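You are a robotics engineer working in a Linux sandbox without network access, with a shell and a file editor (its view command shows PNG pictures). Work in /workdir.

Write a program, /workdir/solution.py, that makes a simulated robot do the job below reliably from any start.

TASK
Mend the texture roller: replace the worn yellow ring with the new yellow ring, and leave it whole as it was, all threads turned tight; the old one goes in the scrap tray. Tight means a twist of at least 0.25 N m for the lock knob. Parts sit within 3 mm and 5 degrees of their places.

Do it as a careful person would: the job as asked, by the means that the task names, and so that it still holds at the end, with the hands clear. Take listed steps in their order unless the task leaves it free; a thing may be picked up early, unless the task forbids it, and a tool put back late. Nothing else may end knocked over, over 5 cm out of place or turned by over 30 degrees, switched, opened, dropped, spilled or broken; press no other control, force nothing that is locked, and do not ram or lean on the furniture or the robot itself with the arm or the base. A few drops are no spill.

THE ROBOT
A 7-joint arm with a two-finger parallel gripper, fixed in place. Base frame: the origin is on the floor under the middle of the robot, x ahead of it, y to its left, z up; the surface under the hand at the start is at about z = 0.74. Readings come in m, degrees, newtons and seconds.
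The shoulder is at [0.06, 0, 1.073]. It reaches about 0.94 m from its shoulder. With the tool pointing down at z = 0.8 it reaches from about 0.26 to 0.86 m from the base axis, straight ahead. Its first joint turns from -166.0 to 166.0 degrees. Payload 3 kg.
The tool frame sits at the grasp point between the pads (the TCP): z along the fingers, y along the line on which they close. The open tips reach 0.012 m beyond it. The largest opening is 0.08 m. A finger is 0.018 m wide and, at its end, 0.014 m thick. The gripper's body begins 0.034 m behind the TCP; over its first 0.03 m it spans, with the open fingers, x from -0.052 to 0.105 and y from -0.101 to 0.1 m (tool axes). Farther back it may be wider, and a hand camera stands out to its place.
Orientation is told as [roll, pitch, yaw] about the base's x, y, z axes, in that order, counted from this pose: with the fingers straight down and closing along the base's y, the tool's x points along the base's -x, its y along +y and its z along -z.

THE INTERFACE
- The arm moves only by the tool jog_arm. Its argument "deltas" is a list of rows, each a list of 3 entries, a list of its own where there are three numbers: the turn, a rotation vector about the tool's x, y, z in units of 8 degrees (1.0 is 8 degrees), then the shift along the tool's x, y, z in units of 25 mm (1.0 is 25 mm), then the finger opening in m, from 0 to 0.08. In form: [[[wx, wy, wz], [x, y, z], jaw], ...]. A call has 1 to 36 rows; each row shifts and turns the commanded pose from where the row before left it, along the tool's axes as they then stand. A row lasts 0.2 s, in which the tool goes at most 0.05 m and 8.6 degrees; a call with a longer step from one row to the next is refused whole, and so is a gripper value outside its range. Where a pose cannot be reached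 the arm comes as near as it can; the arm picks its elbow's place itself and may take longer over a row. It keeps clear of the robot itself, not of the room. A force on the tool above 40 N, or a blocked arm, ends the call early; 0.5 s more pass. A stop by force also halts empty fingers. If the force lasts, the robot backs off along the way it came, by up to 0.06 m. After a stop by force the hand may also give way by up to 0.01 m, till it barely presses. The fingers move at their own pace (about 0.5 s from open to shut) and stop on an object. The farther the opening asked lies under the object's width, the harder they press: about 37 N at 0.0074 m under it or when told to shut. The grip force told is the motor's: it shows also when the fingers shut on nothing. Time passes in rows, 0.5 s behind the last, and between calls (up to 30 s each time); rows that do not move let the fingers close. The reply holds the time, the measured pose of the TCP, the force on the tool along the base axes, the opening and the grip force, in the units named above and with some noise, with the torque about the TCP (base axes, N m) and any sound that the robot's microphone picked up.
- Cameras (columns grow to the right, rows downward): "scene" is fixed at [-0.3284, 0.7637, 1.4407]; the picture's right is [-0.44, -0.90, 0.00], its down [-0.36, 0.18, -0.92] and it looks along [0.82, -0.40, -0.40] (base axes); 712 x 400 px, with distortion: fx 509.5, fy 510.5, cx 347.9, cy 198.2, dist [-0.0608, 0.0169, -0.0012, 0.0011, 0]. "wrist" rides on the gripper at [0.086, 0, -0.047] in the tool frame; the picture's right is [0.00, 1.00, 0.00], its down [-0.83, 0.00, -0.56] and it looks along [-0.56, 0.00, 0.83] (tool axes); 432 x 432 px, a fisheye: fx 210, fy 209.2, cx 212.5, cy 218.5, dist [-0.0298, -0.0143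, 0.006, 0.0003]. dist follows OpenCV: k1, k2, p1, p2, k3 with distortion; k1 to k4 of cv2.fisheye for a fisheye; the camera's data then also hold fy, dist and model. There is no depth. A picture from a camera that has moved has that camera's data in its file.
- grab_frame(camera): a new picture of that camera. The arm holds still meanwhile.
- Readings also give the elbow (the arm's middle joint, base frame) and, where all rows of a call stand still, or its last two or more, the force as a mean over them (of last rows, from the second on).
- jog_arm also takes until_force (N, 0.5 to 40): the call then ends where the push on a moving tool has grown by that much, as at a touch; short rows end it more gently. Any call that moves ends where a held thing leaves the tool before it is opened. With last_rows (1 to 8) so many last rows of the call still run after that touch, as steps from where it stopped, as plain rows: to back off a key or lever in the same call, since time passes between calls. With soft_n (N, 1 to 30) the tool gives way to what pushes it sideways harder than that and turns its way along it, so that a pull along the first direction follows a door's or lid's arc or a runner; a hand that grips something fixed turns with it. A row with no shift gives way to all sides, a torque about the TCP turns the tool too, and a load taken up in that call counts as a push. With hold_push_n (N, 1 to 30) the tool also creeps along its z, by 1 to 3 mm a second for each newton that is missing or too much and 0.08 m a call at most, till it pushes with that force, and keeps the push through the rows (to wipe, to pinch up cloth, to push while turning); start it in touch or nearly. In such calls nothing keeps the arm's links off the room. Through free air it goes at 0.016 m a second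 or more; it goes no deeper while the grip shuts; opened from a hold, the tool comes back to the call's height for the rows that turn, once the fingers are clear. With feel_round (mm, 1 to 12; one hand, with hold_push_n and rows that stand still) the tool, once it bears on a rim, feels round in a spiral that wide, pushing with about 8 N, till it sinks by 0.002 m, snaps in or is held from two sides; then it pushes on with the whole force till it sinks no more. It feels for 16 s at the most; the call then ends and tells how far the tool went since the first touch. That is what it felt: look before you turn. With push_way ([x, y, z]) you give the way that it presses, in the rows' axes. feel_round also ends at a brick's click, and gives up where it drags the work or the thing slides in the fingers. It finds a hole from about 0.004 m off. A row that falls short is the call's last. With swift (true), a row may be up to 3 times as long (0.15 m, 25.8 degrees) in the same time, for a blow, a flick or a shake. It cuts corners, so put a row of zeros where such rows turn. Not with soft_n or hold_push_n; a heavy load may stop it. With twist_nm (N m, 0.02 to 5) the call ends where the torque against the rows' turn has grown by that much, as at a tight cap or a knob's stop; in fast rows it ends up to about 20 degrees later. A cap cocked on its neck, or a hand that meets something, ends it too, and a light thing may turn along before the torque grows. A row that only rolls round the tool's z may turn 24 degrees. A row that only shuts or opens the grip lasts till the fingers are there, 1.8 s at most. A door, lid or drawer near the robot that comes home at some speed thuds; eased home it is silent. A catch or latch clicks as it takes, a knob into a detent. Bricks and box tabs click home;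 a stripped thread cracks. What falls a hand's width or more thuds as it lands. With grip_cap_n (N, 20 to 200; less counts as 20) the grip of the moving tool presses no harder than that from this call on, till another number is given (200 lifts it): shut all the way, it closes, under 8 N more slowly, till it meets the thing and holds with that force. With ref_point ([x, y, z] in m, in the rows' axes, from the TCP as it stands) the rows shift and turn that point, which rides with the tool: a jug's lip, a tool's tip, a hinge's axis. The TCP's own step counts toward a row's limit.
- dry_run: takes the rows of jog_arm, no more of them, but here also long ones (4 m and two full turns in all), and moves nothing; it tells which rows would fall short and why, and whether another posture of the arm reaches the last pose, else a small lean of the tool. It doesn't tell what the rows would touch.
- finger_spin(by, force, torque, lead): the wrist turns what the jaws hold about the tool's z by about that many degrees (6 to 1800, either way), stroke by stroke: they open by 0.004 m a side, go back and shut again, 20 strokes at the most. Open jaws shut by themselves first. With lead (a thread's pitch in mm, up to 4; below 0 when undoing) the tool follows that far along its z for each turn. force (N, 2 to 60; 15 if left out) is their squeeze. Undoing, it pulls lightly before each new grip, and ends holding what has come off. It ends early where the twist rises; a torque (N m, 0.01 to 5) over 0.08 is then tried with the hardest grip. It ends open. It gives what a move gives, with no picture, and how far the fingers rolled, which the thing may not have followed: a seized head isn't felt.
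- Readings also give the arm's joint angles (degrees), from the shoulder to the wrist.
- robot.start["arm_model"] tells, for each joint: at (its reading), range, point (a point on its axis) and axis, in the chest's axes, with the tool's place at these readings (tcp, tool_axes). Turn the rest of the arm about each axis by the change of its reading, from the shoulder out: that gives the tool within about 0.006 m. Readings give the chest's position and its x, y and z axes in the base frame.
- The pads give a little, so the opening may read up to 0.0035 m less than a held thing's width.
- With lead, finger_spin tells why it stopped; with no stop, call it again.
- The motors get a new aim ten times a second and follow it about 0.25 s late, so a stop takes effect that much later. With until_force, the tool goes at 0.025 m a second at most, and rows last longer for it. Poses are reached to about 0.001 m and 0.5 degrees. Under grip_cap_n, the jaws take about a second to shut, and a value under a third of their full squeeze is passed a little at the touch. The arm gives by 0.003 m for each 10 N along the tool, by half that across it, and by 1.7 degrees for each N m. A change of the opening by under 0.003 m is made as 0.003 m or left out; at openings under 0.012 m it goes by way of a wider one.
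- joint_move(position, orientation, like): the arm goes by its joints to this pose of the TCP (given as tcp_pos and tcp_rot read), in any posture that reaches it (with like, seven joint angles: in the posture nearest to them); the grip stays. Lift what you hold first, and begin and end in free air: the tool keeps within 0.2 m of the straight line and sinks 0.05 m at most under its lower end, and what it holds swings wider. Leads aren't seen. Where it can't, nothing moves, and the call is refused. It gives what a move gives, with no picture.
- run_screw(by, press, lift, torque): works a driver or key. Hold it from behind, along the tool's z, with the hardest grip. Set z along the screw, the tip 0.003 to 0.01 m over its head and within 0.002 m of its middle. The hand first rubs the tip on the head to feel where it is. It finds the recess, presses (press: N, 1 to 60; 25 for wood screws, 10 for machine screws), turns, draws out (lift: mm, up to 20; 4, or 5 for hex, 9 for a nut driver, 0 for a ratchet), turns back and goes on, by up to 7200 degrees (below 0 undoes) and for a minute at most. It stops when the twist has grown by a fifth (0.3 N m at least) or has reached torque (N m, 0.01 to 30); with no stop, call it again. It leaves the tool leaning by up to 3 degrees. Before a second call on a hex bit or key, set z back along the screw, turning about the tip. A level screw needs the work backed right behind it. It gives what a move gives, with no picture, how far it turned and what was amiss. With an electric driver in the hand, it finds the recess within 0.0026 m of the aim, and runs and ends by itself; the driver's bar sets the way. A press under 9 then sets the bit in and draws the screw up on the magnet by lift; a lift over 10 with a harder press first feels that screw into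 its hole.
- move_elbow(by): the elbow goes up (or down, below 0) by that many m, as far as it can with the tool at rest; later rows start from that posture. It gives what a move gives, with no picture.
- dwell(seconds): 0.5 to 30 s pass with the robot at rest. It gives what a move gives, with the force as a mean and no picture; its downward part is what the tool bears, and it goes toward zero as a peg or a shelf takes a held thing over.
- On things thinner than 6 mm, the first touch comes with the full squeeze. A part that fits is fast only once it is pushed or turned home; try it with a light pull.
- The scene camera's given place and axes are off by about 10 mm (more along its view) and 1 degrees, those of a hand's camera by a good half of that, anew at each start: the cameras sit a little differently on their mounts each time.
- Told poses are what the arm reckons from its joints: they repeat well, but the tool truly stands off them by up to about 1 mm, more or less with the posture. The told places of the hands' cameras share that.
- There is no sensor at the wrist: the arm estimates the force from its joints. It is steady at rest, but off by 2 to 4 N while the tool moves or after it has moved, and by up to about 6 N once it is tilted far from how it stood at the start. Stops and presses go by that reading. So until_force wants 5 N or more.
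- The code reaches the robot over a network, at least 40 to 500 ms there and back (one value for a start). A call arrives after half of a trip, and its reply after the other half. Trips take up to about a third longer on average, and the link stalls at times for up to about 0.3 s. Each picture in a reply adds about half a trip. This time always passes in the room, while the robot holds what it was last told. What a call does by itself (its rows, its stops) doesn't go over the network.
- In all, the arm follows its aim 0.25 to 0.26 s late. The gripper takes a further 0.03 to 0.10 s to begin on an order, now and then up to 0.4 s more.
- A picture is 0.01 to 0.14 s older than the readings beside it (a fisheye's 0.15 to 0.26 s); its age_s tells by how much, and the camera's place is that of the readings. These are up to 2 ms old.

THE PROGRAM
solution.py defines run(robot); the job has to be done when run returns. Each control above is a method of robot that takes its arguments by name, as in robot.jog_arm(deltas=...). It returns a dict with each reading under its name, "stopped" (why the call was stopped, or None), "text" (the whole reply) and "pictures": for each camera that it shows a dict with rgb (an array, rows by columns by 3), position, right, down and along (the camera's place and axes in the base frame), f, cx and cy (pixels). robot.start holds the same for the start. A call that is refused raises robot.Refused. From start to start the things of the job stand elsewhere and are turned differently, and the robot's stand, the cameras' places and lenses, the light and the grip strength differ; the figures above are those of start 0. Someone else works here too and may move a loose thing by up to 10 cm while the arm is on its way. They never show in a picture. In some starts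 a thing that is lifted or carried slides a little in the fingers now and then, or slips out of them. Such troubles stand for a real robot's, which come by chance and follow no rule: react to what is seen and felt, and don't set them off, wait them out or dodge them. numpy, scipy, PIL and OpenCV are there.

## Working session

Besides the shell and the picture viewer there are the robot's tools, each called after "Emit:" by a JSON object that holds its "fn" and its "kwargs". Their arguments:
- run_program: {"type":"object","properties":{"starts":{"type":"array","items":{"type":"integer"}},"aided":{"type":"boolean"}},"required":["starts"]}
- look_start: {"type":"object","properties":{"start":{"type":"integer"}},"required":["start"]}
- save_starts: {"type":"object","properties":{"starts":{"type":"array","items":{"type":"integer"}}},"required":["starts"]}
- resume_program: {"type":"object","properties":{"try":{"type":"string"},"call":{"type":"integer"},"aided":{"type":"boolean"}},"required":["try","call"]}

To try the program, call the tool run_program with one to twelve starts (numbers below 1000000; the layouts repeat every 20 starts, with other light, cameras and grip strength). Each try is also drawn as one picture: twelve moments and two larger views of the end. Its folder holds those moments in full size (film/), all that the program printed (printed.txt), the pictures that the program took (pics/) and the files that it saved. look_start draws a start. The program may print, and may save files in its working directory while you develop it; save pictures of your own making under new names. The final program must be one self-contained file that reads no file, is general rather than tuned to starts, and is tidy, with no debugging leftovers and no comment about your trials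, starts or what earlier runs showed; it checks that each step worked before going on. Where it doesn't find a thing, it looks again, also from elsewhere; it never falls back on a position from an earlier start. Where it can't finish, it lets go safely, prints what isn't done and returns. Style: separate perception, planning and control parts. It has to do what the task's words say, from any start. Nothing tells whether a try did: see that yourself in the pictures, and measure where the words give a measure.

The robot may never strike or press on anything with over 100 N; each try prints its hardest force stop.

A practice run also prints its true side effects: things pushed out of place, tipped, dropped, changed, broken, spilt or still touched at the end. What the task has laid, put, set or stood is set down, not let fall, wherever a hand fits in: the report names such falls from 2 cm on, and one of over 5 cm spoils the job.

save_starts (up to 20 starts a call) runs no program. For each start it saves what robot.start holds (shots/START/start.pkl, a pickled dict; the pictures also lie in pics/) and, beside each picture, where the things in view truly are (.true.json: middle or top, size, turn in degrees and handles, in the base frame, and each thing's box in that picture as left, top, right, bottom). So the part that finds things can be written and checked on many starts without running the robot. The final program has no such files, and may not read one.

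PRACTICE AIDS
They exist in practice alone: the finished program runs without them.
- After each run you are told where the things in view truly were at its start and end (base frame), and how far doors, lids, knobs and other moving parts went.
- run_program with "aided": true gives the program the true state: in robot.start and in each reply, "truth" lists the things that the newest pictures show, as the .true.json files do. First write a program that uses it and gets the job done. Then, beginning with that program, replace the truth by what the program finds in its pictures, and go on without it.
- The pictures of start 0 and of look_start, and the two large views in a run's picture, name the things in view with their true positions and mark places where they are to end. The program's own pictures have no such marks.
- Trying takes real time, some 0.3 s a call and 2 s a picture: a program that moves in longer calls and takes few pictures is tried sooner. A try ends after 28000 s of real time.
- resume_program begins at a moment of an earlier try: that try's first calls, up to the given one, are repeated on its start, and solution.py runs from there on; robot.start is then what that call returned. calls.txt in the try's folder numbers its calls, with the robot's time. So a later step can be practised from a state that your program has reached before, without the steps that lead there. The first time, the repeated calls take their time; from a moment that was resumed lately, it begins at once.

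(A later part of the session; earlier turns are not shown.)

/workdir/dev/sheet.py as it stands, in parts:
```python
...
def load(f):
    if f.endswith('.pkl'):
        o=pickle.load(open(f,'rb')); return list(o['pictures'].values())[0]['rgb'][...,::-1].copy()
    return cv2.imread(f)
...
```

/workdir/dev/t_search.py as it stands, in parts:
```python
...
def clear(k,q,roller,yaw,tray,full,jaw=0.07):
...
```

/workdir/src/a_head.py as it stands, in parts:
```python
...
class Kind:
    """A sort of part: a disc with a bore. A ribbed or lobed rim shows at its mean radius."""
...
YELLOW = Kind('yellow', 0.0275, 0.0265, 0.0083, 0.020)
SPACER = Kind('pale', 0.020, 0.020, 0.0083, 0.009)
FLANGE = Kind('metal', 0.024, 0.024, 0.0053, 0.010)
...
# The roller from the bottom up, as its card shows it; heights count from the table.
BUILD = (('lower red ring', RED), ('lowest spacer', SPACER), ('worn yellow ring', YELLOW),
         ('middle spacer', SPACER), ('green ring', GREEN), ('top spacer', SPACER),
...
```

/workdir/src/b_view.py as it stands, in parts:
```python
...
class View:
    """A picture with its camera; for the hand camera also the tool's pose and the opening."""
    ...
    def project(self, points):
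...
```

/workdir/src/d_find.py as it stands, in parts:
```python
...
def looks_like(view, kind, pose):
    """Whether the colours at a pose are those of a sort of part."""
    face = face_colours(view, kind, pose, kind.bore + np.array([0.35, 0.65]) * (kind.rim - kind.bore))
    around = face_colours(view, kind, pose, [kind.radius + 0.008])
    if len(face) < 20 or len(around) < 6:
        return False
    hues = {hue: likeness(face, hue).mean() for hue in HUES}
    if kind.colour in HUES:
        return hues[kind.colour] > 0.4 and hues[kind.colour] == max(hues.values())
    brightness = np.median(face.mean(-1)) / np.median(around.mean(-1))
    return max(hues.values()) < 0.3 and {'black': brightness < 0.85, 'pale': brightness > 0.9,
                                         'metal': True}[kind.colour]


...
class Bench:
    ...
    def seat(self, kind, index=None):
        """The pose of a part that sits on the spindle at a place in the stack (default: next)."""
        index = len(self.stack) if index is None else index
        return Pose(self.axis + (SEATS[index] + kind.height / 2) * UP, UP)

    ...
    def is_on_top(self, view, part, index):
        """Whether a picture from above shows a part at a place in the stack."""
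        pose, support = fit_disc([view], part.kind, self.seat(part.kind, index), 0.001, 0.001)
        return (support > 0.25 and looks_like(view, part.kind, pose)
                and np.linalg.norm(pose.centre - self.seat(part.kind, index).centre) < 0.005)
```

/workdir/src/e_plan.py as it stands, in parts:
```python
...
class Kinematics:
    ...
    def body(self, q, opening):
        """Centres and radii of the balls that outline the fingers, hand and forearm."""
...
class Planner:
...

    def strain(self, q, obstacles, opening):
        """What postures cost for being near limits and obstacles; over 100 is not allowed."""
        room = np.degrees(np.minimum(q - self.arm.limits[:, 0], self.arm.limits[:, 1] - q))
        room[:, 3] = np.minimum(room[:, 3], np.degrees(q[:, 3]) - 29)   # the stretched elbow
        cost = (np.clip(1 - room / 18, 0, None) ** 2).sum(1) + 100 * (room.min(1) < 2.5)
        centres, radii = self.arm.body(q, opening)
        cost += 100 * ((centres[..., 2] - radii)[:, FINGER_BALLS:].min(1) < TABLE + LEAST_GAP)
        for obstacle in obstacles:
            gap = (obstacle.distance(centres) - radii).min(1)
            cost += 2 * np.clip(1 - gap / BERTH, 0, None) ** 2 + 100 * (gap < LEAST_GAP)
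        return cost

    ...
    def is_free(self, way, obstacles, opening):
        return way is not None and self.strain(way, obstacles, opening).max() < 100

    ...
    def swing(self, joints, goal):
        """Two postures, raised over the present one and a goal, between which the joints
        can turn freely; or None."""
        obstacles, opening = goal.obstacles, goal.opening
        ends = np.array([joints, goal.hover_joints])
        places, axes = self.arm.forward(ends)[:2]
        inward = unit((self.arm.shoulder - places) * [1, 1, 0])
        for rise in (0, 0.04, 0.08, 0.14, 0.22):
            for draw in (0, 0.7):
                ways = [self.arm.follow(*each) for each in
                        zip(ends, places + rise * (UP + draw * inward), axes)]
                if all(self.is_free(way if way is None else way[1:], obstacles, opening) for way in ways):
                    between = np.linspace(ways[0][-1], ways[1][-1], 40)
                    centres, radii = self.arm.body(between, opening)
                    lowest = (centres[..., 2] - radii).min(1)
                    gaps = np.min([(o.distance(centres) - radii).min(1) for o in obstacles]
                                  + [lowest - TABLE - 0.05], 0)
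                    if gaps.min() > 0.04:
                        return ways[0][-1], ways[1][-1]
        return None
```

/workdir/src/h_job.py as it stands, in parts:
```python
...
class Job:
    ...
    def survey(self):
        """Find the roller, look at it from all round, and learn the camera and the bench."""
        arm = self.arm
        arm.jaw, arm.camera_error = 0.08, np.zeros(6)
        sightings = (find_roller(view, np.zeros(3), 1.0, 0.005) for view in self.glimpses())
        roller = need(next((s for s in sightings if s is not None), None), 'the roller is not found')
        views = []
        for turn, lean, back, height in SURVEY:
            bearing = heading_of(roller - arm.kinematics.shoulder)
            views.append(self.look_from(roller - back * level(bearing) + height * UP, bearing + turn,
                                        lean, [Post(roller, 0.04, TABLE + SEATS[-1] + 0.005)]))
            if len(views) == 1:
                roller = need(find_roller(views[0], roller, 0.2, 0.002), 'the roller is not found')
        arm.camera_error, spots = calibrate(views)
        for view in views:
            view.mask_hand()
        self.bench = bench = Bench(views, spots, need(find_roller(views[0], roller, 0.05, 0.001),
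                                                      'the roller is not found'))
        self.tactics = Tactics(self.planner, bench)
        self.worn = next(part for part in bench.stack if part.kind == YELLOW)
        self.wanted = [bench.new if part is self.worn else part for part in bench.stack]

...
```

```bash
cd /workdir && cat dev/drv_log.py dev/load.py dev/build.sh dev/t10.py; grep -n "is_on_top\|trouble\|^##" runs/008_start1/log.txt | cut -c1-150 | head -70
```

```text
# ---- practice logging ----
import pickle, time, builtins, traceback
LOG=open('log.txt','w'); np.set_printoptions(precision=4,suppress=True,linewidth=250,legacy='1.25')
def log(*a): builtins.print(*a,file=LOG,flush=True)
def print(*a):
    log('##',*a); t=' '.join(map(str,a))
    if 'trouble' in t or 'done' in t or 'look for' in t: builtins.print(t)
STATE={'n':0,'pic':0,'truth':None,'job':None}
class Spy:
    def __init__(s,r): s._r=r; s.start=r.start; s.Refused=r.Refused
    def __getattr__(s,name):
        def f(**k):
            STATE['n']+=1
            try: o=getattr(s._r,name)(**k)
            except s.Refused as e: log(STATE['n'],name,'REFUSED',e); raise
            if name=='grab_frame':
                STATE['truth']=o.get('truth'); return o
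            if name=='dwell': return o
            a={x:y for x,y in k.items() if x not in('deltas','like','orientation','position','push_way')}
            extra=[l for l in o['text'].split('\n') if not l.startswith(('t:','tcp','ft_','width','finger_f','joint','elbow','chest','stopped','done'))]
            log(STATE['n'],name[:6],len(k.get('deltas',[])),a or '','t%.0f'%o['t'],o['tcp_pos'],o['tcp_rot'],'F',o['ft_force'],'w',o['width'],(o['stopped'] or '')[:150],'|'.join(extra)[:260])
            return o
        return f
_picture=Arm.picture
def picture(self,camera='wrist'):
    v=_picture(self,camera); STATE['pic']+=1; j=STATE['job']
    d=dict(v.__dict__); d['rgb']=np.uint8(v.rgb); d['clear']=np.uint8(v.clear)
    pickle.dump((d,STATE['truth'],j.hold and (j.hold.part.name,j.hold.offset,j.hold.axis)),open('v%03d.pkl'%STATE['n'],'wb')); log(STATE['n'],'PICTURE',np.degrees(self.joints).round())
    return v
Arm.picture=picture
def terr(c):
    T=[t for t in STATE['truth'] or [] if 'centre' in t]
    if not T: return ''
    t=min(T,key=lambda t:np.linalg.norm(np.array(t['centre'])-c)); return '%s err %s tilt %s'%(t['name'],((c-t['centre'])*1e3).round(1),t.get('tilt'))
def spy(name,show):
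    f=globals()[name]
    def g(*a,**k):
        r=f(*a,**k); s=show(r,*a,**k)
        if s: log('    ',name,s)
        return r
    globals()[name]=g
def show_fit(r,views,kind,pose,shift,rise=0,tilt=0):
    import sys
    who=sys._getframe(2).f_code.co_name
    if who in('confirm',) and r[1]>0.45 or who=='<listcomp>' or who=='find_lying': return ''
    return '%s %s %.2f moved %s tilt %.1f %s'%(who,kind.colour,r[1],((r[0].centre-pose.centre)*1e3).round(1),r[0].tilt,terr(r[0].centre))
spy('fit_disc',show_fit)
spy('find_stud',lambda r,v,a:'None' if r is None else str(((r-a)*1e3).round(2)))
spy('find_tray',lambda r,*a:'None' if r is None else '%s %.1f'%(r.centre,r.heading))
spy('find_lying',lambda r,v,kind,c,h:'%s %s'%(kind.colour,[(p.centre,round(q,2)) for p,q in r])) 
spy('calibrate',lambda r,v:'%s %s'%((r[0][:3]*1e3).round(2),np.degrees(r[0][3:]).round(2)))
spy('fingertip_shift',lambda r,*a:'None' if r is None else str((r*1e3).round(2)))
_reach=Planner.reach
def reach(self,*a,**k):
    import sys
    g=_reach(self,*a,**k); log('     plan',sys._getframe(1).f_code.co_name,g and 'h %.0f lean %.0f cost %.2f %s %s'%(g.heading,g.lean,g.cost,g.p,np.degrees(g.joints).round())); return g
Planner.reach=reach
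_next=Job.next_step
def next_step(self):
    if self.bench is not None:
        pickle.dump({k:v for k,v in self.__dict__.items() if k not in('arm','planner','tactics')}|{'cam':self.arm.camera_error,'on_tool':self.arm.camera_on_tool,'kin':self.arm.kinematics,'aim':self.arm.aim,'jaw':self.arm.jaw,'held':self.arm.held_width} ,open('s%03d.pkl'%STATE['n'],'wb')) if False else None
    log('-- call',STATE['n']); return _next(self)
Job.next_step=next_step
def run(robot):
    STATE['job']=job=Job(Spy(robot))
    try: job.work()
    except Exception: log(traceback.format_exc()); raise
import glob, json, pickle, sys, numpy as np, cv2
np.set_printoptions(precision=4,suppress=True,linewidth=200)
SRC=''.join(open(f).read() for f in sorted(glob.glob('/workdir/src/*.py')))
exec(compile(SRC,'src','exec'))
def layout(i):
    t={}
    for cam in('scene','wrist'):
        for x in json.load(open(f'/workdir/shots/{i}/pics/000_{cam}.true.json'))['things']: t.setdefault(x['name'],x)
    return t
def start(i): return pickle.load(open(f'/workdir/shots/{i}/start.pkl','rb'))
def load_views(f):
    out=[]
    for d in pickle.load(open(f,'rb')):
        v=View.__new__(View); v.__dict__.update(d); out.append(v)
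    return out
SURV={s:f'/workdir/runs/00{6 if s in (0,5,10,13) else 7}_start{s}/views.pkl' for s in (0,5,10,13,9,15,18,4)}
def calibrated(s):
    import os
    V=load_views(SURV[s]); f=f'/workdir/dev/cal{s}.pkl'
    for v in V: v._edges={}
    if not os.path.exists(f): pickle.dump(calibrate(V),open(f,'wb'))
    m,P=pickle.load(open(f,'rb'))
    for v in V: v.correct(m); v.mask_hand()
    return V,m,P
def snap(run,i,m):
    o=pickle.load(open(glob.glob(f'/workdir/runs/{run}/snap_{i:03d}_*.pkl')[0],'rb')); s=start(9)
    R=axes_from_reading(s['tcp_rot']); oo,A=View(s['pictures']['wrist']).told
    v=View(o['pictures']['wrist'],(R.T@(oo-s['tcp_pos']),R.T@A),o['state']['width']); v.correct(m); v.mask_hand(); return v,o
#!/bin/bash
# build solution.py from the sections, with optional practice drivers appended
cd /workdir; cat src/*.py "$@" > solution.py; python3 -m py_compile solution.py && rm -rf __pycache__; wc -l solution.py
exec(open('/workdir/dev/load.py').read())
import time,os
def bench_of(s):
    f=f'/workdir/dev/bench{s}.pkl'
    V,m,P=calibrated(s); c=np.array(layout(s)['lock knob']['centre'])
    if not os.path.exists(f): pickle.dump(Bench(V[1:],P,c),open(f,'wb'))
    return pickle.load(open(f,'rb'))
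if __name__=='__main__':
  for s in SURV:
    B=bench_of(s); st=start(s); K=Kinematics(st); T=Tactics(Planner(K),B); q=np.radians(st['joint angles']); b=heading_of(B.axis-K.shoulder); t0=time.time()
    q=T.pose(q,B.axis+0.23*UP,b-90,0).joints; H=None; out=[]
    while len(B.stack)>2:
        part=B.stack[-1]; lean=0 if part.kind is KNOB or part.kind==KNOB else LEAN
        g=T.grip(q,part,B.seat(part.kind,len(B.stack)-1),[lean],H)
        if lean: H=g.heading
        B.stack.pop(); sp,h=T.spot(g.hover_joints,part,lean,g.heading); hold=Hold.of(part,B.seat(part.kind),g.p,g.axes)
        c=T.carry(g.hover_joints,hold,sp,lean,h); q=c.hover_joints; part.pose=Pose(sp,UP); B.loose.append(part)
        d=sp-B.axis; out.append('%d(%.1f) [%d,%d] %d(%.1f)'%(wrap(g.heading-b),g.cost,100*d@level(b),100*d@level(b+90),wrap(c.heading-b),c.cost))
    print(s,' | '.join(out),'%.1fs'%(time.time()-t0))
    B.loose.pop(); g=T.grip(q,B.new,B.new.pose,[LEAN],H); g2=T.grip(q,B.new,B.new.pose,[0,10,20,30,40,50])
    def gaps(g):
        c,r=K.body(g.joints[None],0.079); return [int(1e3*(o.distance(c)-r).min()) for o in B.obstacles(B.new)[:6]]
    for g in (g,g2): print('    new',g and ('h %d lean %d cost %.2f'%(wrap(g.heading-b),g.lean,g.cost),np.degrees(g.joints).round(),gaps(g)))
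2:## look at the bench
30:## take off the lock knob
62:## take off the end flange
67:     fit_disc is_on_top metal 0.58 moved [-0.8 -0.1  1.6] tilt 0.0 end flange err [-0.8  0.5  1.6] tilt 0
86:## take off the upper red ring
91:     fit_disc is_on_top red 0.56 moved [-1.3  0.1  1.3] tilt 0.0 red ring err [-1.3  0.8  1.3] tilt 0
111:## take off the top spacer
116:     fit_disc is_on_top pale 0.60 moved [-1.3 -0.4  2.2] tilt 0.0 white spacer err [-1.3  0.3  2.7] tilt 0
117:##   trouble: the top spacer is not on top of the roller
120:## take off the top spacer
124:     fit_disc is_on_top pale 0.60 moved [-1.1 -0.4  1.9] tilt 0.0 white spacer err [-1.1  0.3  2.4] tilt 0
125:##   trouble: the top spacer is not on top of the roller
128:## take off the top spacer
132:     fit_disc is_on_top pale 0.61 moved [-1.3 -0.3  2. ] tilt 0.0 white spacer err [-1.3  0.4  2.5] tilt 0
151:## take off the green ring
157:     fit_disc is_on_top green 0.54 moved [-0.4  0.1  1.5] tilt 0.0 green ring err [-0.5  0.7  1.5] tilt 0
178:## take off the middle spacer
183:     fit_disc is_on_top pale 0.62 moved [-0.3  0.3  1.8] tilt 0.0 white spacer err [-0.3  1.   2.3] tilt 0
204:## take off the worn yellow ring
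209:     fit_disc is_on_top yellow 0.58 moved [0.1 1.1 5.4] tilt 0.0 worn yellow ring err [0.1 1.7 5.4] tilt 0
210:##   trouble: the worn yellow ring is not on top of the roller
213:## take off the worn yellow ring
218:     fit_disc is_on_top yellow 0.57 moved [0.1 1.1 5.3] tilt 0.0 worn yellow ring err [0.1 1.7 5.3] tilt 0
219:##   trouble: the worn yellow ring is not on top of the roller
222:## take off the worn yellow ring
226:     fit_disc is_on_top yellow 0.58 moved [0.1 1.1 5.6] tilt 0.0 worn yellow ring err [0.1 1.7 5.6] tilt 0
227:##   trouble: the worn yellow ring is not on top of the roller
230:## take off the worn yellow ring
234:     fit_disc is_on_top yellow 0.58 moved [0.1 1.  5.2] tilt 0.0 worn yellow ring err [0.1 1.7 5.2] tilt 0
235:##   trouble: the worn yellow ring is not on top of the roller
238:## take off the worn yellow ring
242:     fit_disc is_on_top yellow 0.58 moved [0.1 1.1 5.5] tilt 0.0 worn yellow ring err [0.1 1.7 5.5] tilt 0
243:##   trouble: the worn yellow ring is not on top of the roller
246:## take off the worn yellow ring
250:     fit_disc is_on_top yellow 0.58 moved [0.1 1.  5.3] tilt 0.0 worn yellow ring err [0.1 1.7 5.3] tilt 0
251:##   trouble: the worn yellow ring is not on top of the roller
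254:## take off the worn yellow ring
258:     fit_disc is_on_top yellow 0.58 moved [0.1 1.  5.5] tilt 0.0 worn yellow ring err [0.1 1.7 5.5] tilt 0
259:##   trouble: the worn yellow ring is not on top of the roller
263:## not done: take off the worn yellow ring
```

```bash
cd /workdir && ls runs/008_start1/ | head -40 && cat dev/sheet.py && cat > dev/showv.py <<'E'
exec(open('/workdir/dev/load.py').read())
def vload(run,n):
    d,t,h=pickle.load(open(f'/workdir/runs/{run}/v{n:03d}.pkl','rb'))
    v=View.__new__(View); v.__dict__.update(d); v.rgb=v.rgb.astype(np.float32); v.clear=v.clear.astype(np.float32); v._edges={}
    return v,t,h
def crop(v,c=None,half=70,scale=4):
    im=np.uint8(v.rgb)
    if c is None: return cv2.resize(im,None,fx=half*2*scale/432,fy=half*2*scale/432,interpolation=cv2.INTER_CUBIC)
    u=np.int32(v.project(np.array(c,float))); im=np.pad(im,((half,half),(half,half),(0,0)))
    u=np.clip(u,0,431)
    return cv2.resize(im[u[1]:u[1]+2*half,u[0]:u[0]+2*half],None,fx=scale,fy=scale,interpolation=cv2.INTER_CUBIC)
def sheet(ims,cols=3,out='/workdir/view/z.png'):
    while len(ims)%cols: ims.append(np.zeros_like(ims[0]))
    cv2.imwrite(out,np.vstack([np.hstack(ims[i:i+cols]) for i in range(0,len(ims),cols)])[...,::-1])
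if __name__=='__main__' and len(sys.argv)>2:
    sheet([crop(vload(sys.argv[1],int(n))[0],None,54,4) for n in sys.argv[2:]],min(3,len(sys.argv)-2))
E
grep -n PICTURE runs/008_start1/log.txt | sed -n 8,30p | cut -c1-30
```

```text
calls.txt
film
film.png
log.txt
pics
printed.txt
solution.py
v003.pkl
v006.pkl
v009.pkl
v012.pkl
v015.pkl
v018.pkl
v021.pkl
v044.pkl
v051.pkl
v061.pkl
v068.pkl
v079.pkl
v086.pkl
v090.pkl
v094.pkl
v104.pkl
v112.pkl
v124.pkl
v131.pkl
v143.pkl
v150.pkl
v154.pkl
v158.pkl
v162.pkl
v166.pkl
v170.pkl
v174.pkl
import sys, cv2, numpy as np, pickle, glob
def load(f):
    if f.endswith('.pkl'):
        o=pickle.load(open(f,'rb')); return list(o['pictures'].values())[0]['rgb'][...,::-1].copy()
    return cv2.imread(f)
def sheet(files, out, cols=3, scale=1.5, crop=None):
    ims=[]
    for f in files:
        im=load(f)
        if crop: im=im[crop[1]:crop[3],crop[0]:crop[2]]
        im=cv2.resize(im,None,fx=scale,fy=scale,interpolation=cv2.INTER_CUBIC)
        if ims and im.shape!=ims[0].shape: im=cv2.resize(im,ims[0].shape[1::-1])
        cv2.putText(im,f.split('/')[-1][:22],(4,14),0,0.45,(0,255,255),1); ims.append(im)
    while len(ims)%cols: ims.append(np.zeros_like(ims[0]))
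    cv2.imwrite(out,np.vstack([np.hstack(ims[i:i+cols]) for i in range(0,len(ims),cols)]))
if __name__=='__main__':
    run=sys.argv[1]; ids=[int(x) for x in sys.argv[2].split(',')]
    crop=[int(x) for x in sys.argv[5].split(',')] if len(sys.argv)>5 else None
    sheet([(glob.glob(f'{run}/snap_{i:03d}_*.pkl') or glob.glob(f'{run}/pics/{i:03d}_*.png'))[0] for i in ids],'view/z.png',int(sys.argv[3]),float(sys.argv[4]),crop)
55:44 PICTURE [  48.   50.   3
66:51 PICTURE [  37.   51.   3
79:61 PICTURE [   9.   59.   4
90:68 PICTURE [  32.   54.   4
104:79 PICTURE [   9.   69.   
115:86 PICTURE [  28.   59.   
123:90 PICTURE [  28.   59.   
131:94 PICTURE [  28.   59.   
144:104 PICTURE [   4.   63.  
156:112 PICTURE [  28.   58.  
171:124 PICTURE [ 50.  60.  12
182:131 PICTURE [ 66.  47.  19
197:143 PICTURE [  51.   28.  
208:150 PICTURE [ 64.  47.  22
216:154 PICTURE [ 64.  47.  22
225:158 PICTURE [ 64.  47.  22
233:162 PICTURE [ 64.  47.  22
241:166 PICTURE [ 64.  47.  22
249:170 PICTURE [ 64.  47.  22
257:174 PICTURE [ 64.  47.  22
```

```bash
cd /workdir && cat > /tmp/a.py <<'E'
__name__='x'
exec(open('/workdir/dev/showv.py').read())
ims=[]
for n,z in ((51,.883),(68,.873),(86,.853),(112,.844),(131,.824),(150,.815)):
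    v,t,h=vload('008_start1',n); ims.append(crop(v,[.3,.755,z],55,4))
sheet(ims)
E
python3 /tmp/a.py
```

```text
(no output)
```

View /workdir/view/z.png

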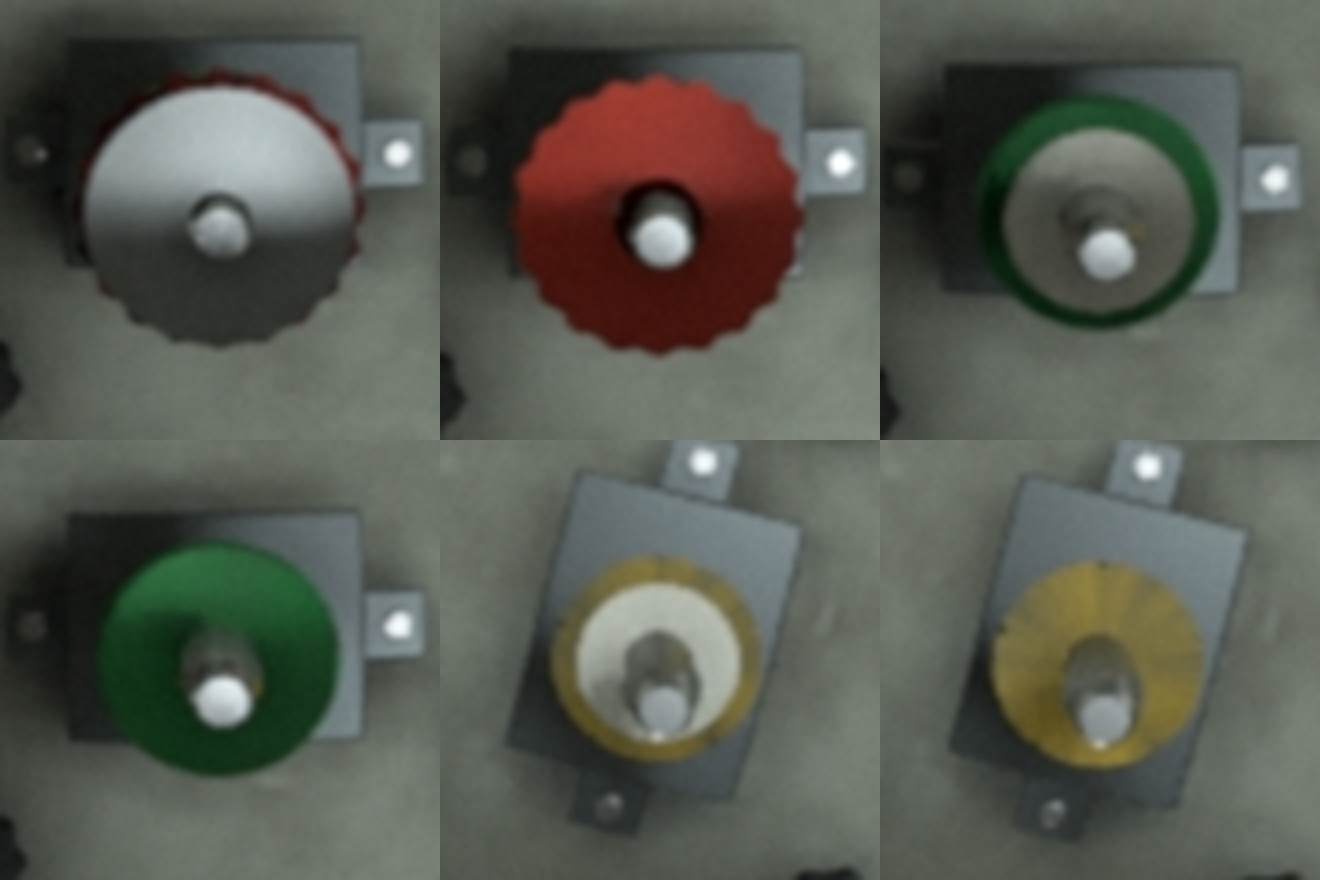

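```bash
cd /workdir && python3 - <<'E'
import re
def sub(f,a,b,n=1):
    s=open(f).read(); assert s.count(a)>=1,(f,a); open(f,'w').write(s.replace(a,b) if n==0 else s.replace(a,b,n))
sub('src/a_head.py',"SPACER = Kind(","WORN = Kind('yellow', 0.0275, 0.0271, 0.0083, 0.020)\nSPACER = Kind(")
sub('src/a_head.py',"('worn yellow ring', YELLOW)","('worn yellow ring', WORN)")
sub('src/h_job.py',"part.kind == YELLOW)","part.kind == WORN)")
sub('src/d_find.py',"'pale': brightness > 0.9,","'pale': brightness > 0.55,")
sub('src/d_find.py',"self.seat(part.kind, index), 0.001, 0.001)","self.seat(part.kind, index), 0.001)")
sub('src/e_plan.py','''    def strain(self, q, obstacles, opening):
        """What postures cost for being near limits and obstacles; over 100 is not allowed."""
        room = np.degrees(np.minimum(q - self.arm.limits[:, 0], self.arm.limits[:, 1] - q))
        room[:, 3] = np.minimum(room[:, 3], np.degrees(q[:, 3]) - 29)   # the stretched elbow
        cost = (np.clip(1 - room / 18, 0, None) ** 2).sum(1) + 100 * (room.min(1) < 2.5)
        centres, radii = self.arm.body(q, opening)
        cost += 100 * (''','''    def strain(self, q, obstacles, opening):
        """What postures cost for being near limits and obstacles; over 100 is not allowed."""
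        room = np.degrees(np.minimum(q - self.arm.limits[:, 0], self.arm.limits[:, 1] - q))
        room[:, 3] = np.minimum(room[:, 3], np.degrees(q[:, 3]) - 29)   # the stretched elbow
        return ((np.clip(1 - room / 18, 0, None) ** 2).sum(1) + 100 * (room.min(1) < 2.5)
                + self.crowding(q, obstacles, opening))

    def crowding(self, q, obstacles, opening):
        centres, radii = self.arm.body(q, opening)
        cost = 100.0 * (''')
sub('src/e_plan.py',"if all(self.is_free(way if way is None else way[1:], obstacles, opening) for way in ways):",
"if all(way is not None and self.crowding(way, obstacles, opening).max() < 100 for way in ways):")
sub('dev/drv_log.py',"'|'.join(extra)[:260])","'|'.join(extra)[:260],np.round(o['joint angles']) if name in('finger_spin','joint_move') else '')")
E
dev/build.sh dev/drv_log.py
```

```text
1651 solution.py
```

Emit:
{"fn": "run_program", "kwargs": {"starts": [1,18], "aided": true}}

```text
start 1: the program ran to its end; ended at 1098 s after 430 calls; force stops 0; side effects: none; picture: runs/009_start1/film.png
truly, at the start (base frame, m): red ring middle [0.3, 0.755, 0.776], turned 0.0 degrees; new yellow ring middle [0.417, 0.71, 0.75], turned 29.0 degrees; white spacer middle [0.3, 0.755, 0.819], turned 0.0 degrees; green ring middle [0.3, 0.755, 0.834], turned 0.0 degrees; white spacer middle [0.3, 0.755, 0.848], turned 0.0 degrees; red ring middle [0.3, 0.755, 0.863], turned 0.0 degrees; end flange middle [0.3, 0.755, 0.878], turned 0.0 degrees; lock knob middle [0.3, 0.755, 0.893], turned 0.0 degrees; worn yellow ring middle [0.3, 0.755, 0.805], turned 0.0 degrees; scrap tray top [0.03, 0.785, 0.744], turned 0.0 degrees
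truly, at the end (base frame, m): red ring middle [0.3, 0.755, 0.776], turned 0.0 degrees; white spacer middle [0.3, 0.755, 0.79], turned 0.0 degrees; new yellow ring middle [0.3, 0.755, 0.805], turned 30.0 degrees; white spacer middle [0.3, 0.755, 0.819], turned 30.0 degrees; green ring middle [0.3, 0.756, 0.834], turned 12.0 degrees; white spacer middle [0.3, 0.755, 0.848], turned -127.0 degrees; red ring middle [0.3, 0.755, 0.863], turned 40.0 degrees; end flange middle [0.299, 0.756, 0.878], turned 0.0 degrees; lock knob middle [0.3, 0.755, 0.893], turned 168.0 degrees; worn yellow ring middle [0.028, 0.789, 0.754], turned 16.0 degrees; scrap tray top [0.03, 0.785, 0.744], turned 0.0 degrees; leaflet middle [0.346, 1.071, 0.873], turned -1.0 degrees; scrap tray middle [0.03, 0.785, 0.757], turned 0.0 degrees
  trouble: joint_move was refused: it found no way there; nothing moved
  trouble: the hand did not get to its place
  trouble: the green ring did not come to rest at the expected height
  trouble: the green ring did not go down to its seat
  trouble: joint_move was refused: it found no way there; nothing moved
  trouble: the hand did not get to its place
  trouble: joint_move was refused: it found no way there; nothing moved
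  trouble: the hand did not get to its place
done

start 18: the program ran to its end; ended at 270 s after 38 calls; force stops 0; side effects: roll knob is still touched; picture: runs/009_start18/film.png
truly, at the start (base frame, m): red ring middle [0.655, 0.05, 0.776], turned -90.0 degrees; white spacer middle [0.655, 0.05, 0.79], turned -90.0 degrees; new yellow ring middle [0.819, -0.015, 0.75], turned 102.0 degrees; white spacer middle [0.655, 0.05, 0.819], turned -90.0 degrees; green ring middle [0.655, 0.05, 0.834], turned -90.0 degrees; white spacer middle [0.655, 0.05, 0.848], turned -90.0 degrees; red ring middle [0.655, 0.05, 0.863], turned -90.0 degrees; end flange middle [0.655, 0.05, 0.878], turned -90.0 degrees; lock knob middle [0.655, 0.05, 0.893], turned -90.0 degrees; worn yellow ring middle [0.655, 0.05, 0.805], turned -90.0 degrees; scrap tray top [0.685, 0.32, 0.744], turned -90.0 degrees
truly, at the end (base frame, m): red ring middle [0.655, 0.05, 0.776], turned -90.0 degrees; white spacer middle [0.655, 0.05, 0.79], turned -90.0 degrees; new yellow ring middle [0.819, -0.015, 0.75], turned 102.0 degrees; white spacer middle [0.655, 0.05, 0.819], turned -90.0 degrees; green ring middle [0.655, 0.05, 0.834], turned -90.0 degrees; white spacer middle [0.655, 0.05, 0.848], turned -90.0 degrees; red ring middle [0.655, 0.05, 0.863], turned -90.0 degrees; end flange middle [0.655, 0.05, 0.878], turned -90.0 degrees; lock knob middle [0.655, 0.05, 0.985], turned -10.0 degrees; worn yellow ring middle [0.655, 0.05, 0.805], turned -90.0 degrees; scrap tray top [0.685, 0.32, 0.744], turned -90.0 degrees; scrap tray middle [0.685, 0.32, 0.757], turned -90.0 degrees; leaflet middle [1.041, 0.023, 0.873], turned -90.0 degrees
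  trouble: there is no free way
  trouble: there is no free way
  trouble: there is no free way
  trouble: there is no free way
  trouble: there is no free way
  trouble: there is no free way
  trouble: there is no free way
  trouble: there is no free way
  trouble: there is no free way
not done: lay the lock knob down
```

```bash
cd /workdir && grep -n "finger" runs/009_start18/log.txt | cut -c1-260; grep -n "worn yellow ring$" runs/009_start1/log.txt; sed -n '/take off the worn/,$p' runs/009_start1/log.txt | sed 's/mean force.*//; s/the force on the tool changed by.*/FORCE/; s/jog_ar //' | cut -c1-170 | head -150
```

```text
24:     fingertip_shift [0.26 0.22 0.19]
36:26 finger 0 {'by': -900.0, 'lead': -1.5, 'force': 25, 'torque': 1.0} t131 [0.655, 0.0498, 0.902] [0.1, 0.1, 150.2] F [1.8, -1.8, 2.3] w 0.0609  mean force: [1.73, -1.64, 2.31]|fingers rolled: -900.0|strokes: 6 [ -13.   22.   19.  117.  -10.   43. -138.]
41:31 finger 0 {'by': -900.0, 'lead': -1.5, 'force': 25, 'torque': 1.0} t197 [0.6547, 0.0497, 0.9053] [-0.5, -0.2, -129.8] F [0.0, -2.0, 0.5] w 0.0609  mean force: [0.08, -2.09, 0.48]|fingers rolled: -800.0|strokes: 5 [ -35.   27.   41.  115.  -24.   47. -209.
44:34 finger 0 {'by': -900.0, 'lead': -1.5, 'force': 25, 'torque': 1.0} t245 [0.6549, 0.0504, 0.9123] [0.7, -0.5, -129.2] F [1.1, -2.2, 1.4] w 0.0397 it has come off its thread and is still held fingers rolled: -540.0|strokes: 4 [ -35.   27.   42.  116.  -26. 
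190:## take off the worn yellow ring
## take off the worn yellow ring
     plan grip h 45 lean 46 cost 1.67 [0.298  0.7535 0.8138] [  52.   58.   28.   82. -103.   33.  -77.]
140 7  t437 [0.5717, 0.6894, 0.9395] [0.2, 46.0, -135.0] F [-0.9, -0.5, 0.1] w 0.0789   
141 10  t440 [0.2988, 0.7543, 0.9403] [0.3, 46.1, -135.1] F [-1.7, -0.5, 0.0] w 0.0789   
143 PICTURE [ 45.  47.  37.  88. -92.  37. -89.]
     fit_disc confirm black 0.45 moved [0.3 0.1 0. ] tilt 0.0 lock knob err [-0.6 -0.   0. ] tilt 0
     fit_disc is_on_top yellow 0.54 moved [-0.9  0.  -0. ] tilt 0.0 worn yellow ring err [-1.   0.6 -0. ] tilt 0
     plan spot h 45 lean 0 cost 0.72 [0.212  0.4996 0.756 ] [  23.   46.   45.  125.  -61.   35. -111.]
     find_stud [-0.68  0.17  0.  ]
144 2  t444 [0.2967, 0.7543, 0.9002] [0.2, 46.0, -135.0] F [-0.3, -0.1, -0.5] w 0.0789   
145 22 {'until_force': 6} t448 [0.2973, 0.7542, 0.8149] [0.3, 46.0, -135.0] F [0.1, -0.8, 0.2] w 0.0789   
146 1  t449 [0.2973, 0.754, 0.8137] [-0.5, 46.1, -135.0] F [-2.4, -0.9, -1.1] w 0.0789   
147 1  t450 [0.2973, 0.7538, 0.8135] [0.3, 46.0, -135.0] F [-1.5, 0.3, -0.2] w 0.0789   
148 1 {'grip_cap_n': 40} t452 [0.2977, 0.7532, 0.8134] [0.3, 46.0, -135.0] F [-0.6, 1.1, 0.1] w 0.0529  
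149 22 {'until_force': 15} t457 [0.2968, 0.754, 0.9175] [0.3, 46.0, -135.0] F [-0.8, 0.8, -1.8] w 0.0529   
150 1  t457 [0.2978, 0.7534, 0.9397] [0.3, 45.9, -135.0] F [-0.6, 0.7, -0.4] w 0.0529   
     plan carry h 0 lean 46 cost 0.93 [0.2091 0.4989 0.7584] [ 50.  41.  34. 124. -91.  65. -27.]
151 9  t460 [0.2092, 0.4996, 0.94] [0.1, 46.0, -179.9] F [-1.4, 0.2, -1.1] w 0.0529   
152 5  t462 [0.2086, 0.4998, 0.8184] [-0.1, 46.0, -180.0] F [-1.7, 0.5, -1.0] w 0.0529   
154 PICTURE [ 48.  32.  38. 128. -84.  64. -32.]
     fit_disc look_at_hold yellow 0.67 moved [-1.1 -0.5  0. ] tilt 0.3 worn yellow ring err [ 0.1  0.7 -0.1] tilt 0
     fit_disc look_at_hold yellow 0.67 moved [-0.1 -0.   0.1] tilt 0.6 worn yellow ring err [ 0.1  0.6 -0. ] tilt 0
155 12 {'until_force': 6} t467 [0.2098, 0.4995, 0.7623] [-0.1, 45.9, -180.0] F [-1.1, -0.1, -0.9] w 0.0529   
156 10 {'until_force': 6} t469 [0.21, 0.4995, 0.7585] [0.0, 45.9, -180.0] F [-2.2, 0.3, 0.5] w 0.0529 stopped in row 8: FORCE
157 1  t470 [0.21, 0.4995, 0.7585] [0.0, 45.9, -180.0] F [-1.9, 0.3, -0.2] w 0.0688  
-- call 157
## put the worn yellow ring in the scrap tray
     plan grip h -15 lean 0 cost 0.15 [0.212  0.4996 0.756 ] [ 23.  45.  45. 125. -60.  35. -52.]
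158 7  t473 [0.2099, 0.4992, 0.9394] [0.0, 45.9, -179.9] F [-0.5, -0.1, -0.8] w 0.0789   
159 7  t475 [0.2121, 0.5002, 0.9399] [-0.3, 0.0, 165.0] F [-1.6, -0.3, 1.4] w 0.0789   
160 5  t476 [0.2114, 0.4998, 0.815] [-0.1, 0.0, 165.0] F [-1.5, 0.9, 0.9] w 0.0789   
162 PICTURE [ 34.  28.  36. 131. -33.  30. -69.]
163 16 {'until_force': 6} t482 [0.2125, 0.5005, 0.7548] [-0.1, 0.0, 165.0] F [-0.2, -0.8, -0.3] w 0.0789   
164 1  t483 [0.2129, 0.5015, 0.7565] [-0.1, 0.0, 165.0] F [0.0, -1.2, -1.1] w 0.0789   
165 1  t484 [0.2121, 0.5005, 0.7563] [-0.2, 0.0, 165.0] F [-1.0, 0.6, 0.1] w 0.0789   
166 1 {'grip_cap_n': 40} t485 [0.2119, 0.5005, 0.756] [-0.1, 0.0, 165.0] F [-0.9, 0.4, 0.2] w 0.0545  
167 7  t487 [0.2118, 0.4997, 0.9398] [-0.1, -0.1, 165.0] F [0.0, -0.2, 0.2] w 0.0545   
     plan carry h 46 lean 0 cost 3.76 [0.0326 0.7826 0.76  ] [  73.   78.   42.   49.  -46.   65. -119.]
168 12  t491 [0.0322, 0.7833, 0.9395] [0.0, 0.3, -134.8] F [0.0, -0.5, -1.5] w 0.0545   
170 PICTURE [  71.   62.   44.   53.  -39.   77. -120.]
     fit_disc look_at_hold yellow 0.66 moved [-0.3 -0.5  0.1] tilt 0.3 worn yellow ring err [-0.6  0.   0.4] tilt 0
     fit_disc look_at_hold yellow 0.66 moved [0.2 0.  0.1] tilt 0.6 worn yellow ring err [-0.4  0.1  0.4] tilt 0
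     find_tray [0.0274 0.7866 0.74  ] 0.3
171 5  t494 [0.0274, 0.7875, 0.8048] [0.0, 0.3, -134.3] F [1.2, -1.2, -0.1] w 0.0545   
172 9 {'until_force': 6} t496 [0.028, 0.788, 0.7633] [0.0, 0.3, -134.3] F [0.0, -0.5, 0.7] w 0.0545   
173 10 {'until_force': 6} t499 [0.0276, 0.788, 0.7598] [-0.1, 0.1, -134.2] F [0.4, -0.6, 1.1] w 0.0545 stopped in row 10: FORCE
174 1  t500 [0.0276, 0.7879, 0.7596] [-0.1, 0.1, -134.2] F [0.6, -0.1, 0.5] w 0.0695  
-- call 174
## put on the new yellow ring
     plan grip h 135 lean 46 cost 0.86 [0.4188 0.7083 0.7588] [42. 75. 25. 56. 29. 51. 75.]
175 7  t502 [0.0283, 0.7873, 0.939] [-0.1, 0.0, -134.2] F [-1.1, -0.1, -0.2] w 0.0796   
176 2  t503 [0.0292, 0.7866, 0.979] [-0.1, 0.1, -134.2] F [0.1, -0.7, -0.3] w 0.0796   
177 joint_ 0  t509 [0.4186, 0.7081, 0.9803] [0.1, 45.9, -45.1] F [0.4, 0.5, 1.1] w 0.0796   [40. 51. 24. 67. 31. 60. 85.]
178 2  t510 [0.4189, 0.708, 0.9405] [0.2, 46.0, -44.9] F [0.3, 0.3, 3.0] w 0.0796   
179 5  t511 [0.4189, 0.7082, 0.8193] [0.1, 45.9, -44.9] F [0.1, 0.0, 2.4] w 0.0796   
181 PICTURE [41. 66. 24. 63. 31. 52. 76.]
182 16 {'until_force': 6} t517 [0.419, 0.708, 0.759] [0.1, 45.9, -45.0] F [0.2, 0.0, 3.2] w 0.0796   
183 1 {'grip_cap_n': 40} t519 [0.4188, 0.708, 0.7587] [0.1, 45.9, -45.0] F [0.0, 0.2, 3.3] w 0.0527  
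184 7  t521 [0.4184, 0.7079, 0.94] [0.0, 45.8, -45.0] F [0.1, 0.5, 1.6] w 0.0527   
     plan carry h 135 lean 46 cost 2.73 [0.302  0.7539 0.8137] [48. 63. 26. 72. 34. 41. 79.]
185 3  t522 [0.3343, 0.7219, 0.9399] [0.1, 45.9, -45.1] F [1.1, 0.1, 0.2] w 0.0527   
187 PICTURE [42. 47. 27. 81. 34. 48. 82.]
     fit_disc look_at_hold yellow 0.64 moved [ 0.2 -0.1 -0.3] tilt 0.1 new yellow ring err [-0.7 -0.1  0.1] tilt 0
     fit_disc look_at_hold yellow 0.63 moved [0.  0.  0.1] tilt 0.3 new yellow ring err [-0.7 -0.   0.2] tilt 0
     find_stud None
188 2  t525 [0.3025, 0.7545, 0.9393] [0.2, 45.9, -45.0] F [0.5, 0.0, 1.4] w 0.0529   
189 1  t526 [0.3022, 0.7547, 0.9183] [0.1, 45.9, -45.0] F [-0.1, 0.0, 0.0] w 0.0529   
190 1  t526 [0.301, 0.7539, 0.9179] [0.1, 45.9, -45.0] F [1.5, 0.7, 0.8] w 0.0529   
191 1  t527 [0.3027, 0.7535, 0.9176] [0.1, 45.9, -45.0] F [0.9, -0.2, 2.0] w 0.0529   
192 1  t528 [0.3018, 0.7545, 0.9185] [-0.2, 46.3, -44.9] F [0.1, 1.4, 3.4] w 0.0529   
193 36 {'until_force': 6} t533 [0.3015, 0.7538, 0.8849] [-0.4, 46.2, -45.0] F [0.7, -2.9, 2.0] w 0.0527 stopped in row 19: FORCE
194 4 {'feel_round': 4, 'hold_push_n': 8} t545 [0.302, 0.7524, 0.814] [0.1, 46.4, -44.7] F [-0.6, -0.5, 2.0] w 0.0527 stopped in row 4: it sank and bears again, or is hel
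195 3 {'until_force': 6} t546 [0.302, 0.7524, 0.814] [0.0, 46.4, -44.7] F [-0.9, -0.9, 2.0] w 0.0527 stopped in row 3: FORCE
196 1  t547 [0.3022, 0.7522, 0.8137] [0.0, 46.4, -44.7] F [-0.3, -1.0, 1.9] w 0.0688  
-- call 196
## put on the middle spacer
     plan grip h 90 lean 46 cost 0.41 [0.5754 0.6888 0.7563] [44. 79. 16. 49. 42. 25. 98.]
197 5  t549 [0.3022, 0.7518, 0.9393] [-0.1, 46.3, -44.8] F [0.1, -0.6, 2.5] w 0.0637   
198 10  t551 [0.576, 0.6888, 0.9392] [-0.2, 45.8, -90.3] F [-1.4, 1.1, 2.7] w 0.0637   
199 5  t553 [0.5764, 0.6891, 0.8161] [0.1, 45.9, -90.0] F [-2.7, 0.8, 2.8] w 0.0637   
201 PICTURE [ 42.  70.  17.  58.  40.  25. 100.]
202 16 {'until_force': 6} t558 [0.5741, 0.6888, 0.7553] [0.0, 45.8, -90.0] F [-0.3, 0.0, 2.0] w 0.0637   
203 1  t559 [0.5735, 0.688, 0.7566] [-0.5, 46.2, -90.4] F [-0.2, -0.5, 2.3] w 0.0637   
204 1  t560 [0.5732, 0.6895, 0.7555] [0.5, 46.0, -89.6] F [-0.3, 0.8, 1.6] w 0.0637   
205 1  t561 [0.5738, 0.6889, 0.7573] [0.0, 45.8, -90.1] F [-1.1, -0.5, 0.1] w 0.0637   
206 1 {'grip_cap_n': 40} t562 [0.5737, 0.6889, 0.7572] [0.0, 45.7, -90.0] F [-1.2, -0.5, 0.2] w 0.0386  
207 7  t564 [0.5737, 0.6885, 0.9385] [0.0, 45.7, -90.0] F [-0.6, -0.9, 1.2] w 0.0386   
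     plan carry h 120 lean 46 cost 3.27 [0.3016 0.7532 0.8322] [49. 57. 28. 82. 41. 25. 84.]
208 9  t567 [0.3253, 0.7131, 0.9407] [0.2, 45.9, -60.1] F [0.3, 0.3, 1.2] w 0.0386   
210 PICTURE [43. 41. 28. 93. 43. 30. 87.]
     fit_disc look_at_hold pale 0.66 moved [ 0.2 -0.2  0.3] tilt 0.2 white spacer err [-0.6  0.2 -0. ] tilt 0
     fit_disc look_at_hold pale 0.66 moved [-0.   0.  -0.1] tilt 0.3 white spacer err [-0.6  0.2 -0.1] tilt 0
     find_stud [-0.79 -0.78  0.  ]
211 2  t569 [0.3017, 0.7515, 0.939] [0.1, 45.9, -60.2] F [-0.1, 0.6, 1.0] w 0.0386   
212 1  t570 [0.3014, 0.7519, 0.9156] [0.1, 45.9, -60.2] F [-1.5, 0.3, 1.0] w 0.0386   
213 1  t571 [0.3011, 0.7529, 0.9153] [0.1, 46.0, -59.7] F [-1.5, 0.7, 0.5] w 0.0386   
214 1  t572 [0.3001, 0.752, 0.9163] [0.1, 46.0, -59.7] F [-0.3, 0.5, 1.6] w 0.0386   
215 1  t573 [0.3007, 0.753, 0.9155] [-0.6, 45.9, -60.7] F [-1.4, 1.0, 0.2] w 0.0386   
216 36 {'until_force': 6} t577 [0.3007, 0.7532, 0.8843] [-0.6, 45.9, -60.7] F [-0.4, -1.3, 2.4] w 0.0386 stopped in row 18: FORCE
217 4 {'feel_round': 4, 'hold_push_n': 8} t588 [0.3015, 0.7521, 0.8321] [-0.1, 46.5, -60.0] F [-0.7, 0.9, 1.3] w 0.0386 stopped in row 4: it sank and bears again, or is h
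218 3 {'until_force': 6} t590 [0.3015, 0.7521, 0.8321] [-0.1, 46.5, -60.0] F [-0.8, 0.7, 1.6] w 0.0386 stopped in row 3: FORCE
219 1  t590 [0.3015, 0.752, 0.832] [-0.1, 46.5, -60.0] F [-0.5, 0.7, 0.8] w 0.0536  
-- call 219
## put on the green ring
     plan grip h 105 lean 46 cost 0.54 [0.3578 0.4977 0.7588] [ -3.  64.  59. 126.  48.  -8.  54.]
220 4  t592 [0.3024, 0.752, 0.9397] [-0.2, 46.4, -60.1] F [0.7, -0.5, 0.8] w 0.0787   
221 9  t594 [0.3585, 0.4975, 0.9401] [0.0, 45.9, -75.1] F [-1.5, 0.5, 1.4] w 0.0787   
222 5  t596 [0.3588, 0.4975, 0.819] [0.0, 45.9, -74.9] F [0.0, 0.3, 2.0] w 0.0787   
224 PICTURE [ 19.  35.  38. 124.  88.  17.  38.]
225 16 {'until_force': 6} t602 [0.3579, 0.4973, 0.7594] [-0.1, 45.8, -75.0] F [-1.6, 1.9, 1.3] w 0.0787   
226 1  t603 [0.3564, 0.4963, 0.7582] [-0.1, 45.8, -75.1] F [-1.1, -0.2, 1.1] w 0.0787   
227 1  t604 [0.3571, 0.4963, 0.7589] [0.3, 46.5, -74.8] F [0.3, 0.9, 3.0] w 0.0787   
228 1  t604 [0.3573, 0.4963, 0.7592] [-0.1, 45.8, -75.1] F [-1.2, 1.1, 0.8] w 0.0787   
229 1 {'grip_cap_n': 40} t606 [0.3572, 0.4963, 0.7591] [-0.1, 45.8, -75.1] F [-1.4, 1.2, 1.3] w 0.0543  
230 7  t608 [0.3571, 0.4959, 0.94] [-0.1, 45.8, -75.1] F [-0.2, -0.2, 1.4] w 0.0543   
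     plan carry h 45 lean 46 cost 2.71 [0.2979 0.7534 0.8431] [ 93.  54. -28.  88. -51.   5. -92.]
231 2  t609 [0.3578, 0.4956, 0.9792] [-0.1, 45.8, -75.1] F [0.9, -0.3, 0.4] w 0.0543   
232 joint_move REFUSED it found no way there; nothing moved
##   trouble: joint_move was refused: it found no way there; nothing moved
-- call 232
## lay the green ring down
     plan spot h 105 lean 46 cost 0.76 [0.5247 0.6888 0.7588] [41. 74. 20. 58. 42. 32. 85.]
     plan carry h 105 lean 46 cost 0.29 [0.5248 0.6887 0.7591] [41. 74. 20. 58. 41. 32. 85.]
233 9  t612 [0.4964, 0.6303, 0.9462] [-0.2, 45.6, -25.8] F [-0.3, -0.8, 1.4] w 0.0543  out of reach, approached as far as the arm can: row 8 (row 8: the arm is stretched;
##   trouble: the hand did not get to its place
-- call 233
## lay the green ring down
     plan spot h 114 lean 46 cost 1.20 [0.5252 0.689  0.7588] [38. 79. 24. 50. 31. 42. 85.]
     plan carry h 114 lean 46 cost 0.23 [0.5253 0.6889 0.7591] [39. 79. 24. 50. 30. 42. 85.]
234 6  t615 [0.5258, 0.6883, 0.9407] [0.3, 46.0, -65.7] F [-1.3, -0.3, 1.1] w 0.0543   
235 5  t617 [0.5256, 0.6894, 0.8199] [0.3, 46.0, -65.6] F [-0.6, 0.2, 0.1] w 0.0543   
237 PICTURE [39. 69. 20. 58. 36. 43. 85.]
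     fit_disc look_at_hold green 0.66 moved [ 0.1 -0.5 -1.1] tilt 0.2 green ring err [-1.1 -0.2 -0.9] tilt 0
     fit_disc look_at_hold green 0.66 moved [0.  0.1 0.3] tilt 0.8 green ring err [-1.1 -0.1 -0.6] tilt 0
     fit_disc confirm black 0.29 moved [0.3 1.8 0. ] tilt 0.0 lock knob err [-0.3  1.8  0. ] tilt 0
     find_lying black []
     fit_disc confirm metal 0.28 moved [ 0.1 -0.3  0. ] tilt 0.0 end flange err [-0.  -0.2 -0. ] tilt 0
     find_lying metal []
238 11 {'until_force': 6} t625 [0.5254, 0.6903, 0.7652] [0.2, 46.0, -65.7] F [-0.1, 1.5, 2.1] w 0.0543   
239 10 {'until_force': 6} t627 [0.5256, 0.6907, 0.7593] [0.1, 45.9, -65.7] F [-1.6, -0.5, 5.8] w 0.0543   
##   trouble: the green ring did not come to rest at the expected height
240 7  t629 [0.5253, 0.6898, 0.938] [0.3, 46.0, -65.6] F [-1.5, -0.1, -0.3] w 0.0543   
-- call 240
## lay the green ring down
     plan spot h 114 lean 46 cost 0.65 [0.5492 0.6649 0.7588] [38. 77. 20. 51. 36. 45. 82.]
     plan carry h 114 lean 46 cost 0.10 [0.5492 0.6654 0.7602] [38. 77. 20. 51. 36. 45. 82.]
241 2  t631 [0.5486, 0.6651, 0.9383] [0.2, 46.0, -65.6] F [-0.9, 0.1, 0.6] w 0.0543   
242 4  t633 [0.5491, 0.6649, 0.8179] [0.3, 46.0, -65.6] F [0.8, 0.5, 1.6] w 0.0543   
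244 PICTURE [36. 68. 20. 59. 36. 45. 83.]
     fit_disc look_at_hold green 0.67 moved [-0. -0.  0.] tilt 0.2 green ring err [-0.9 -0.5 -1.5] tilt 0
```

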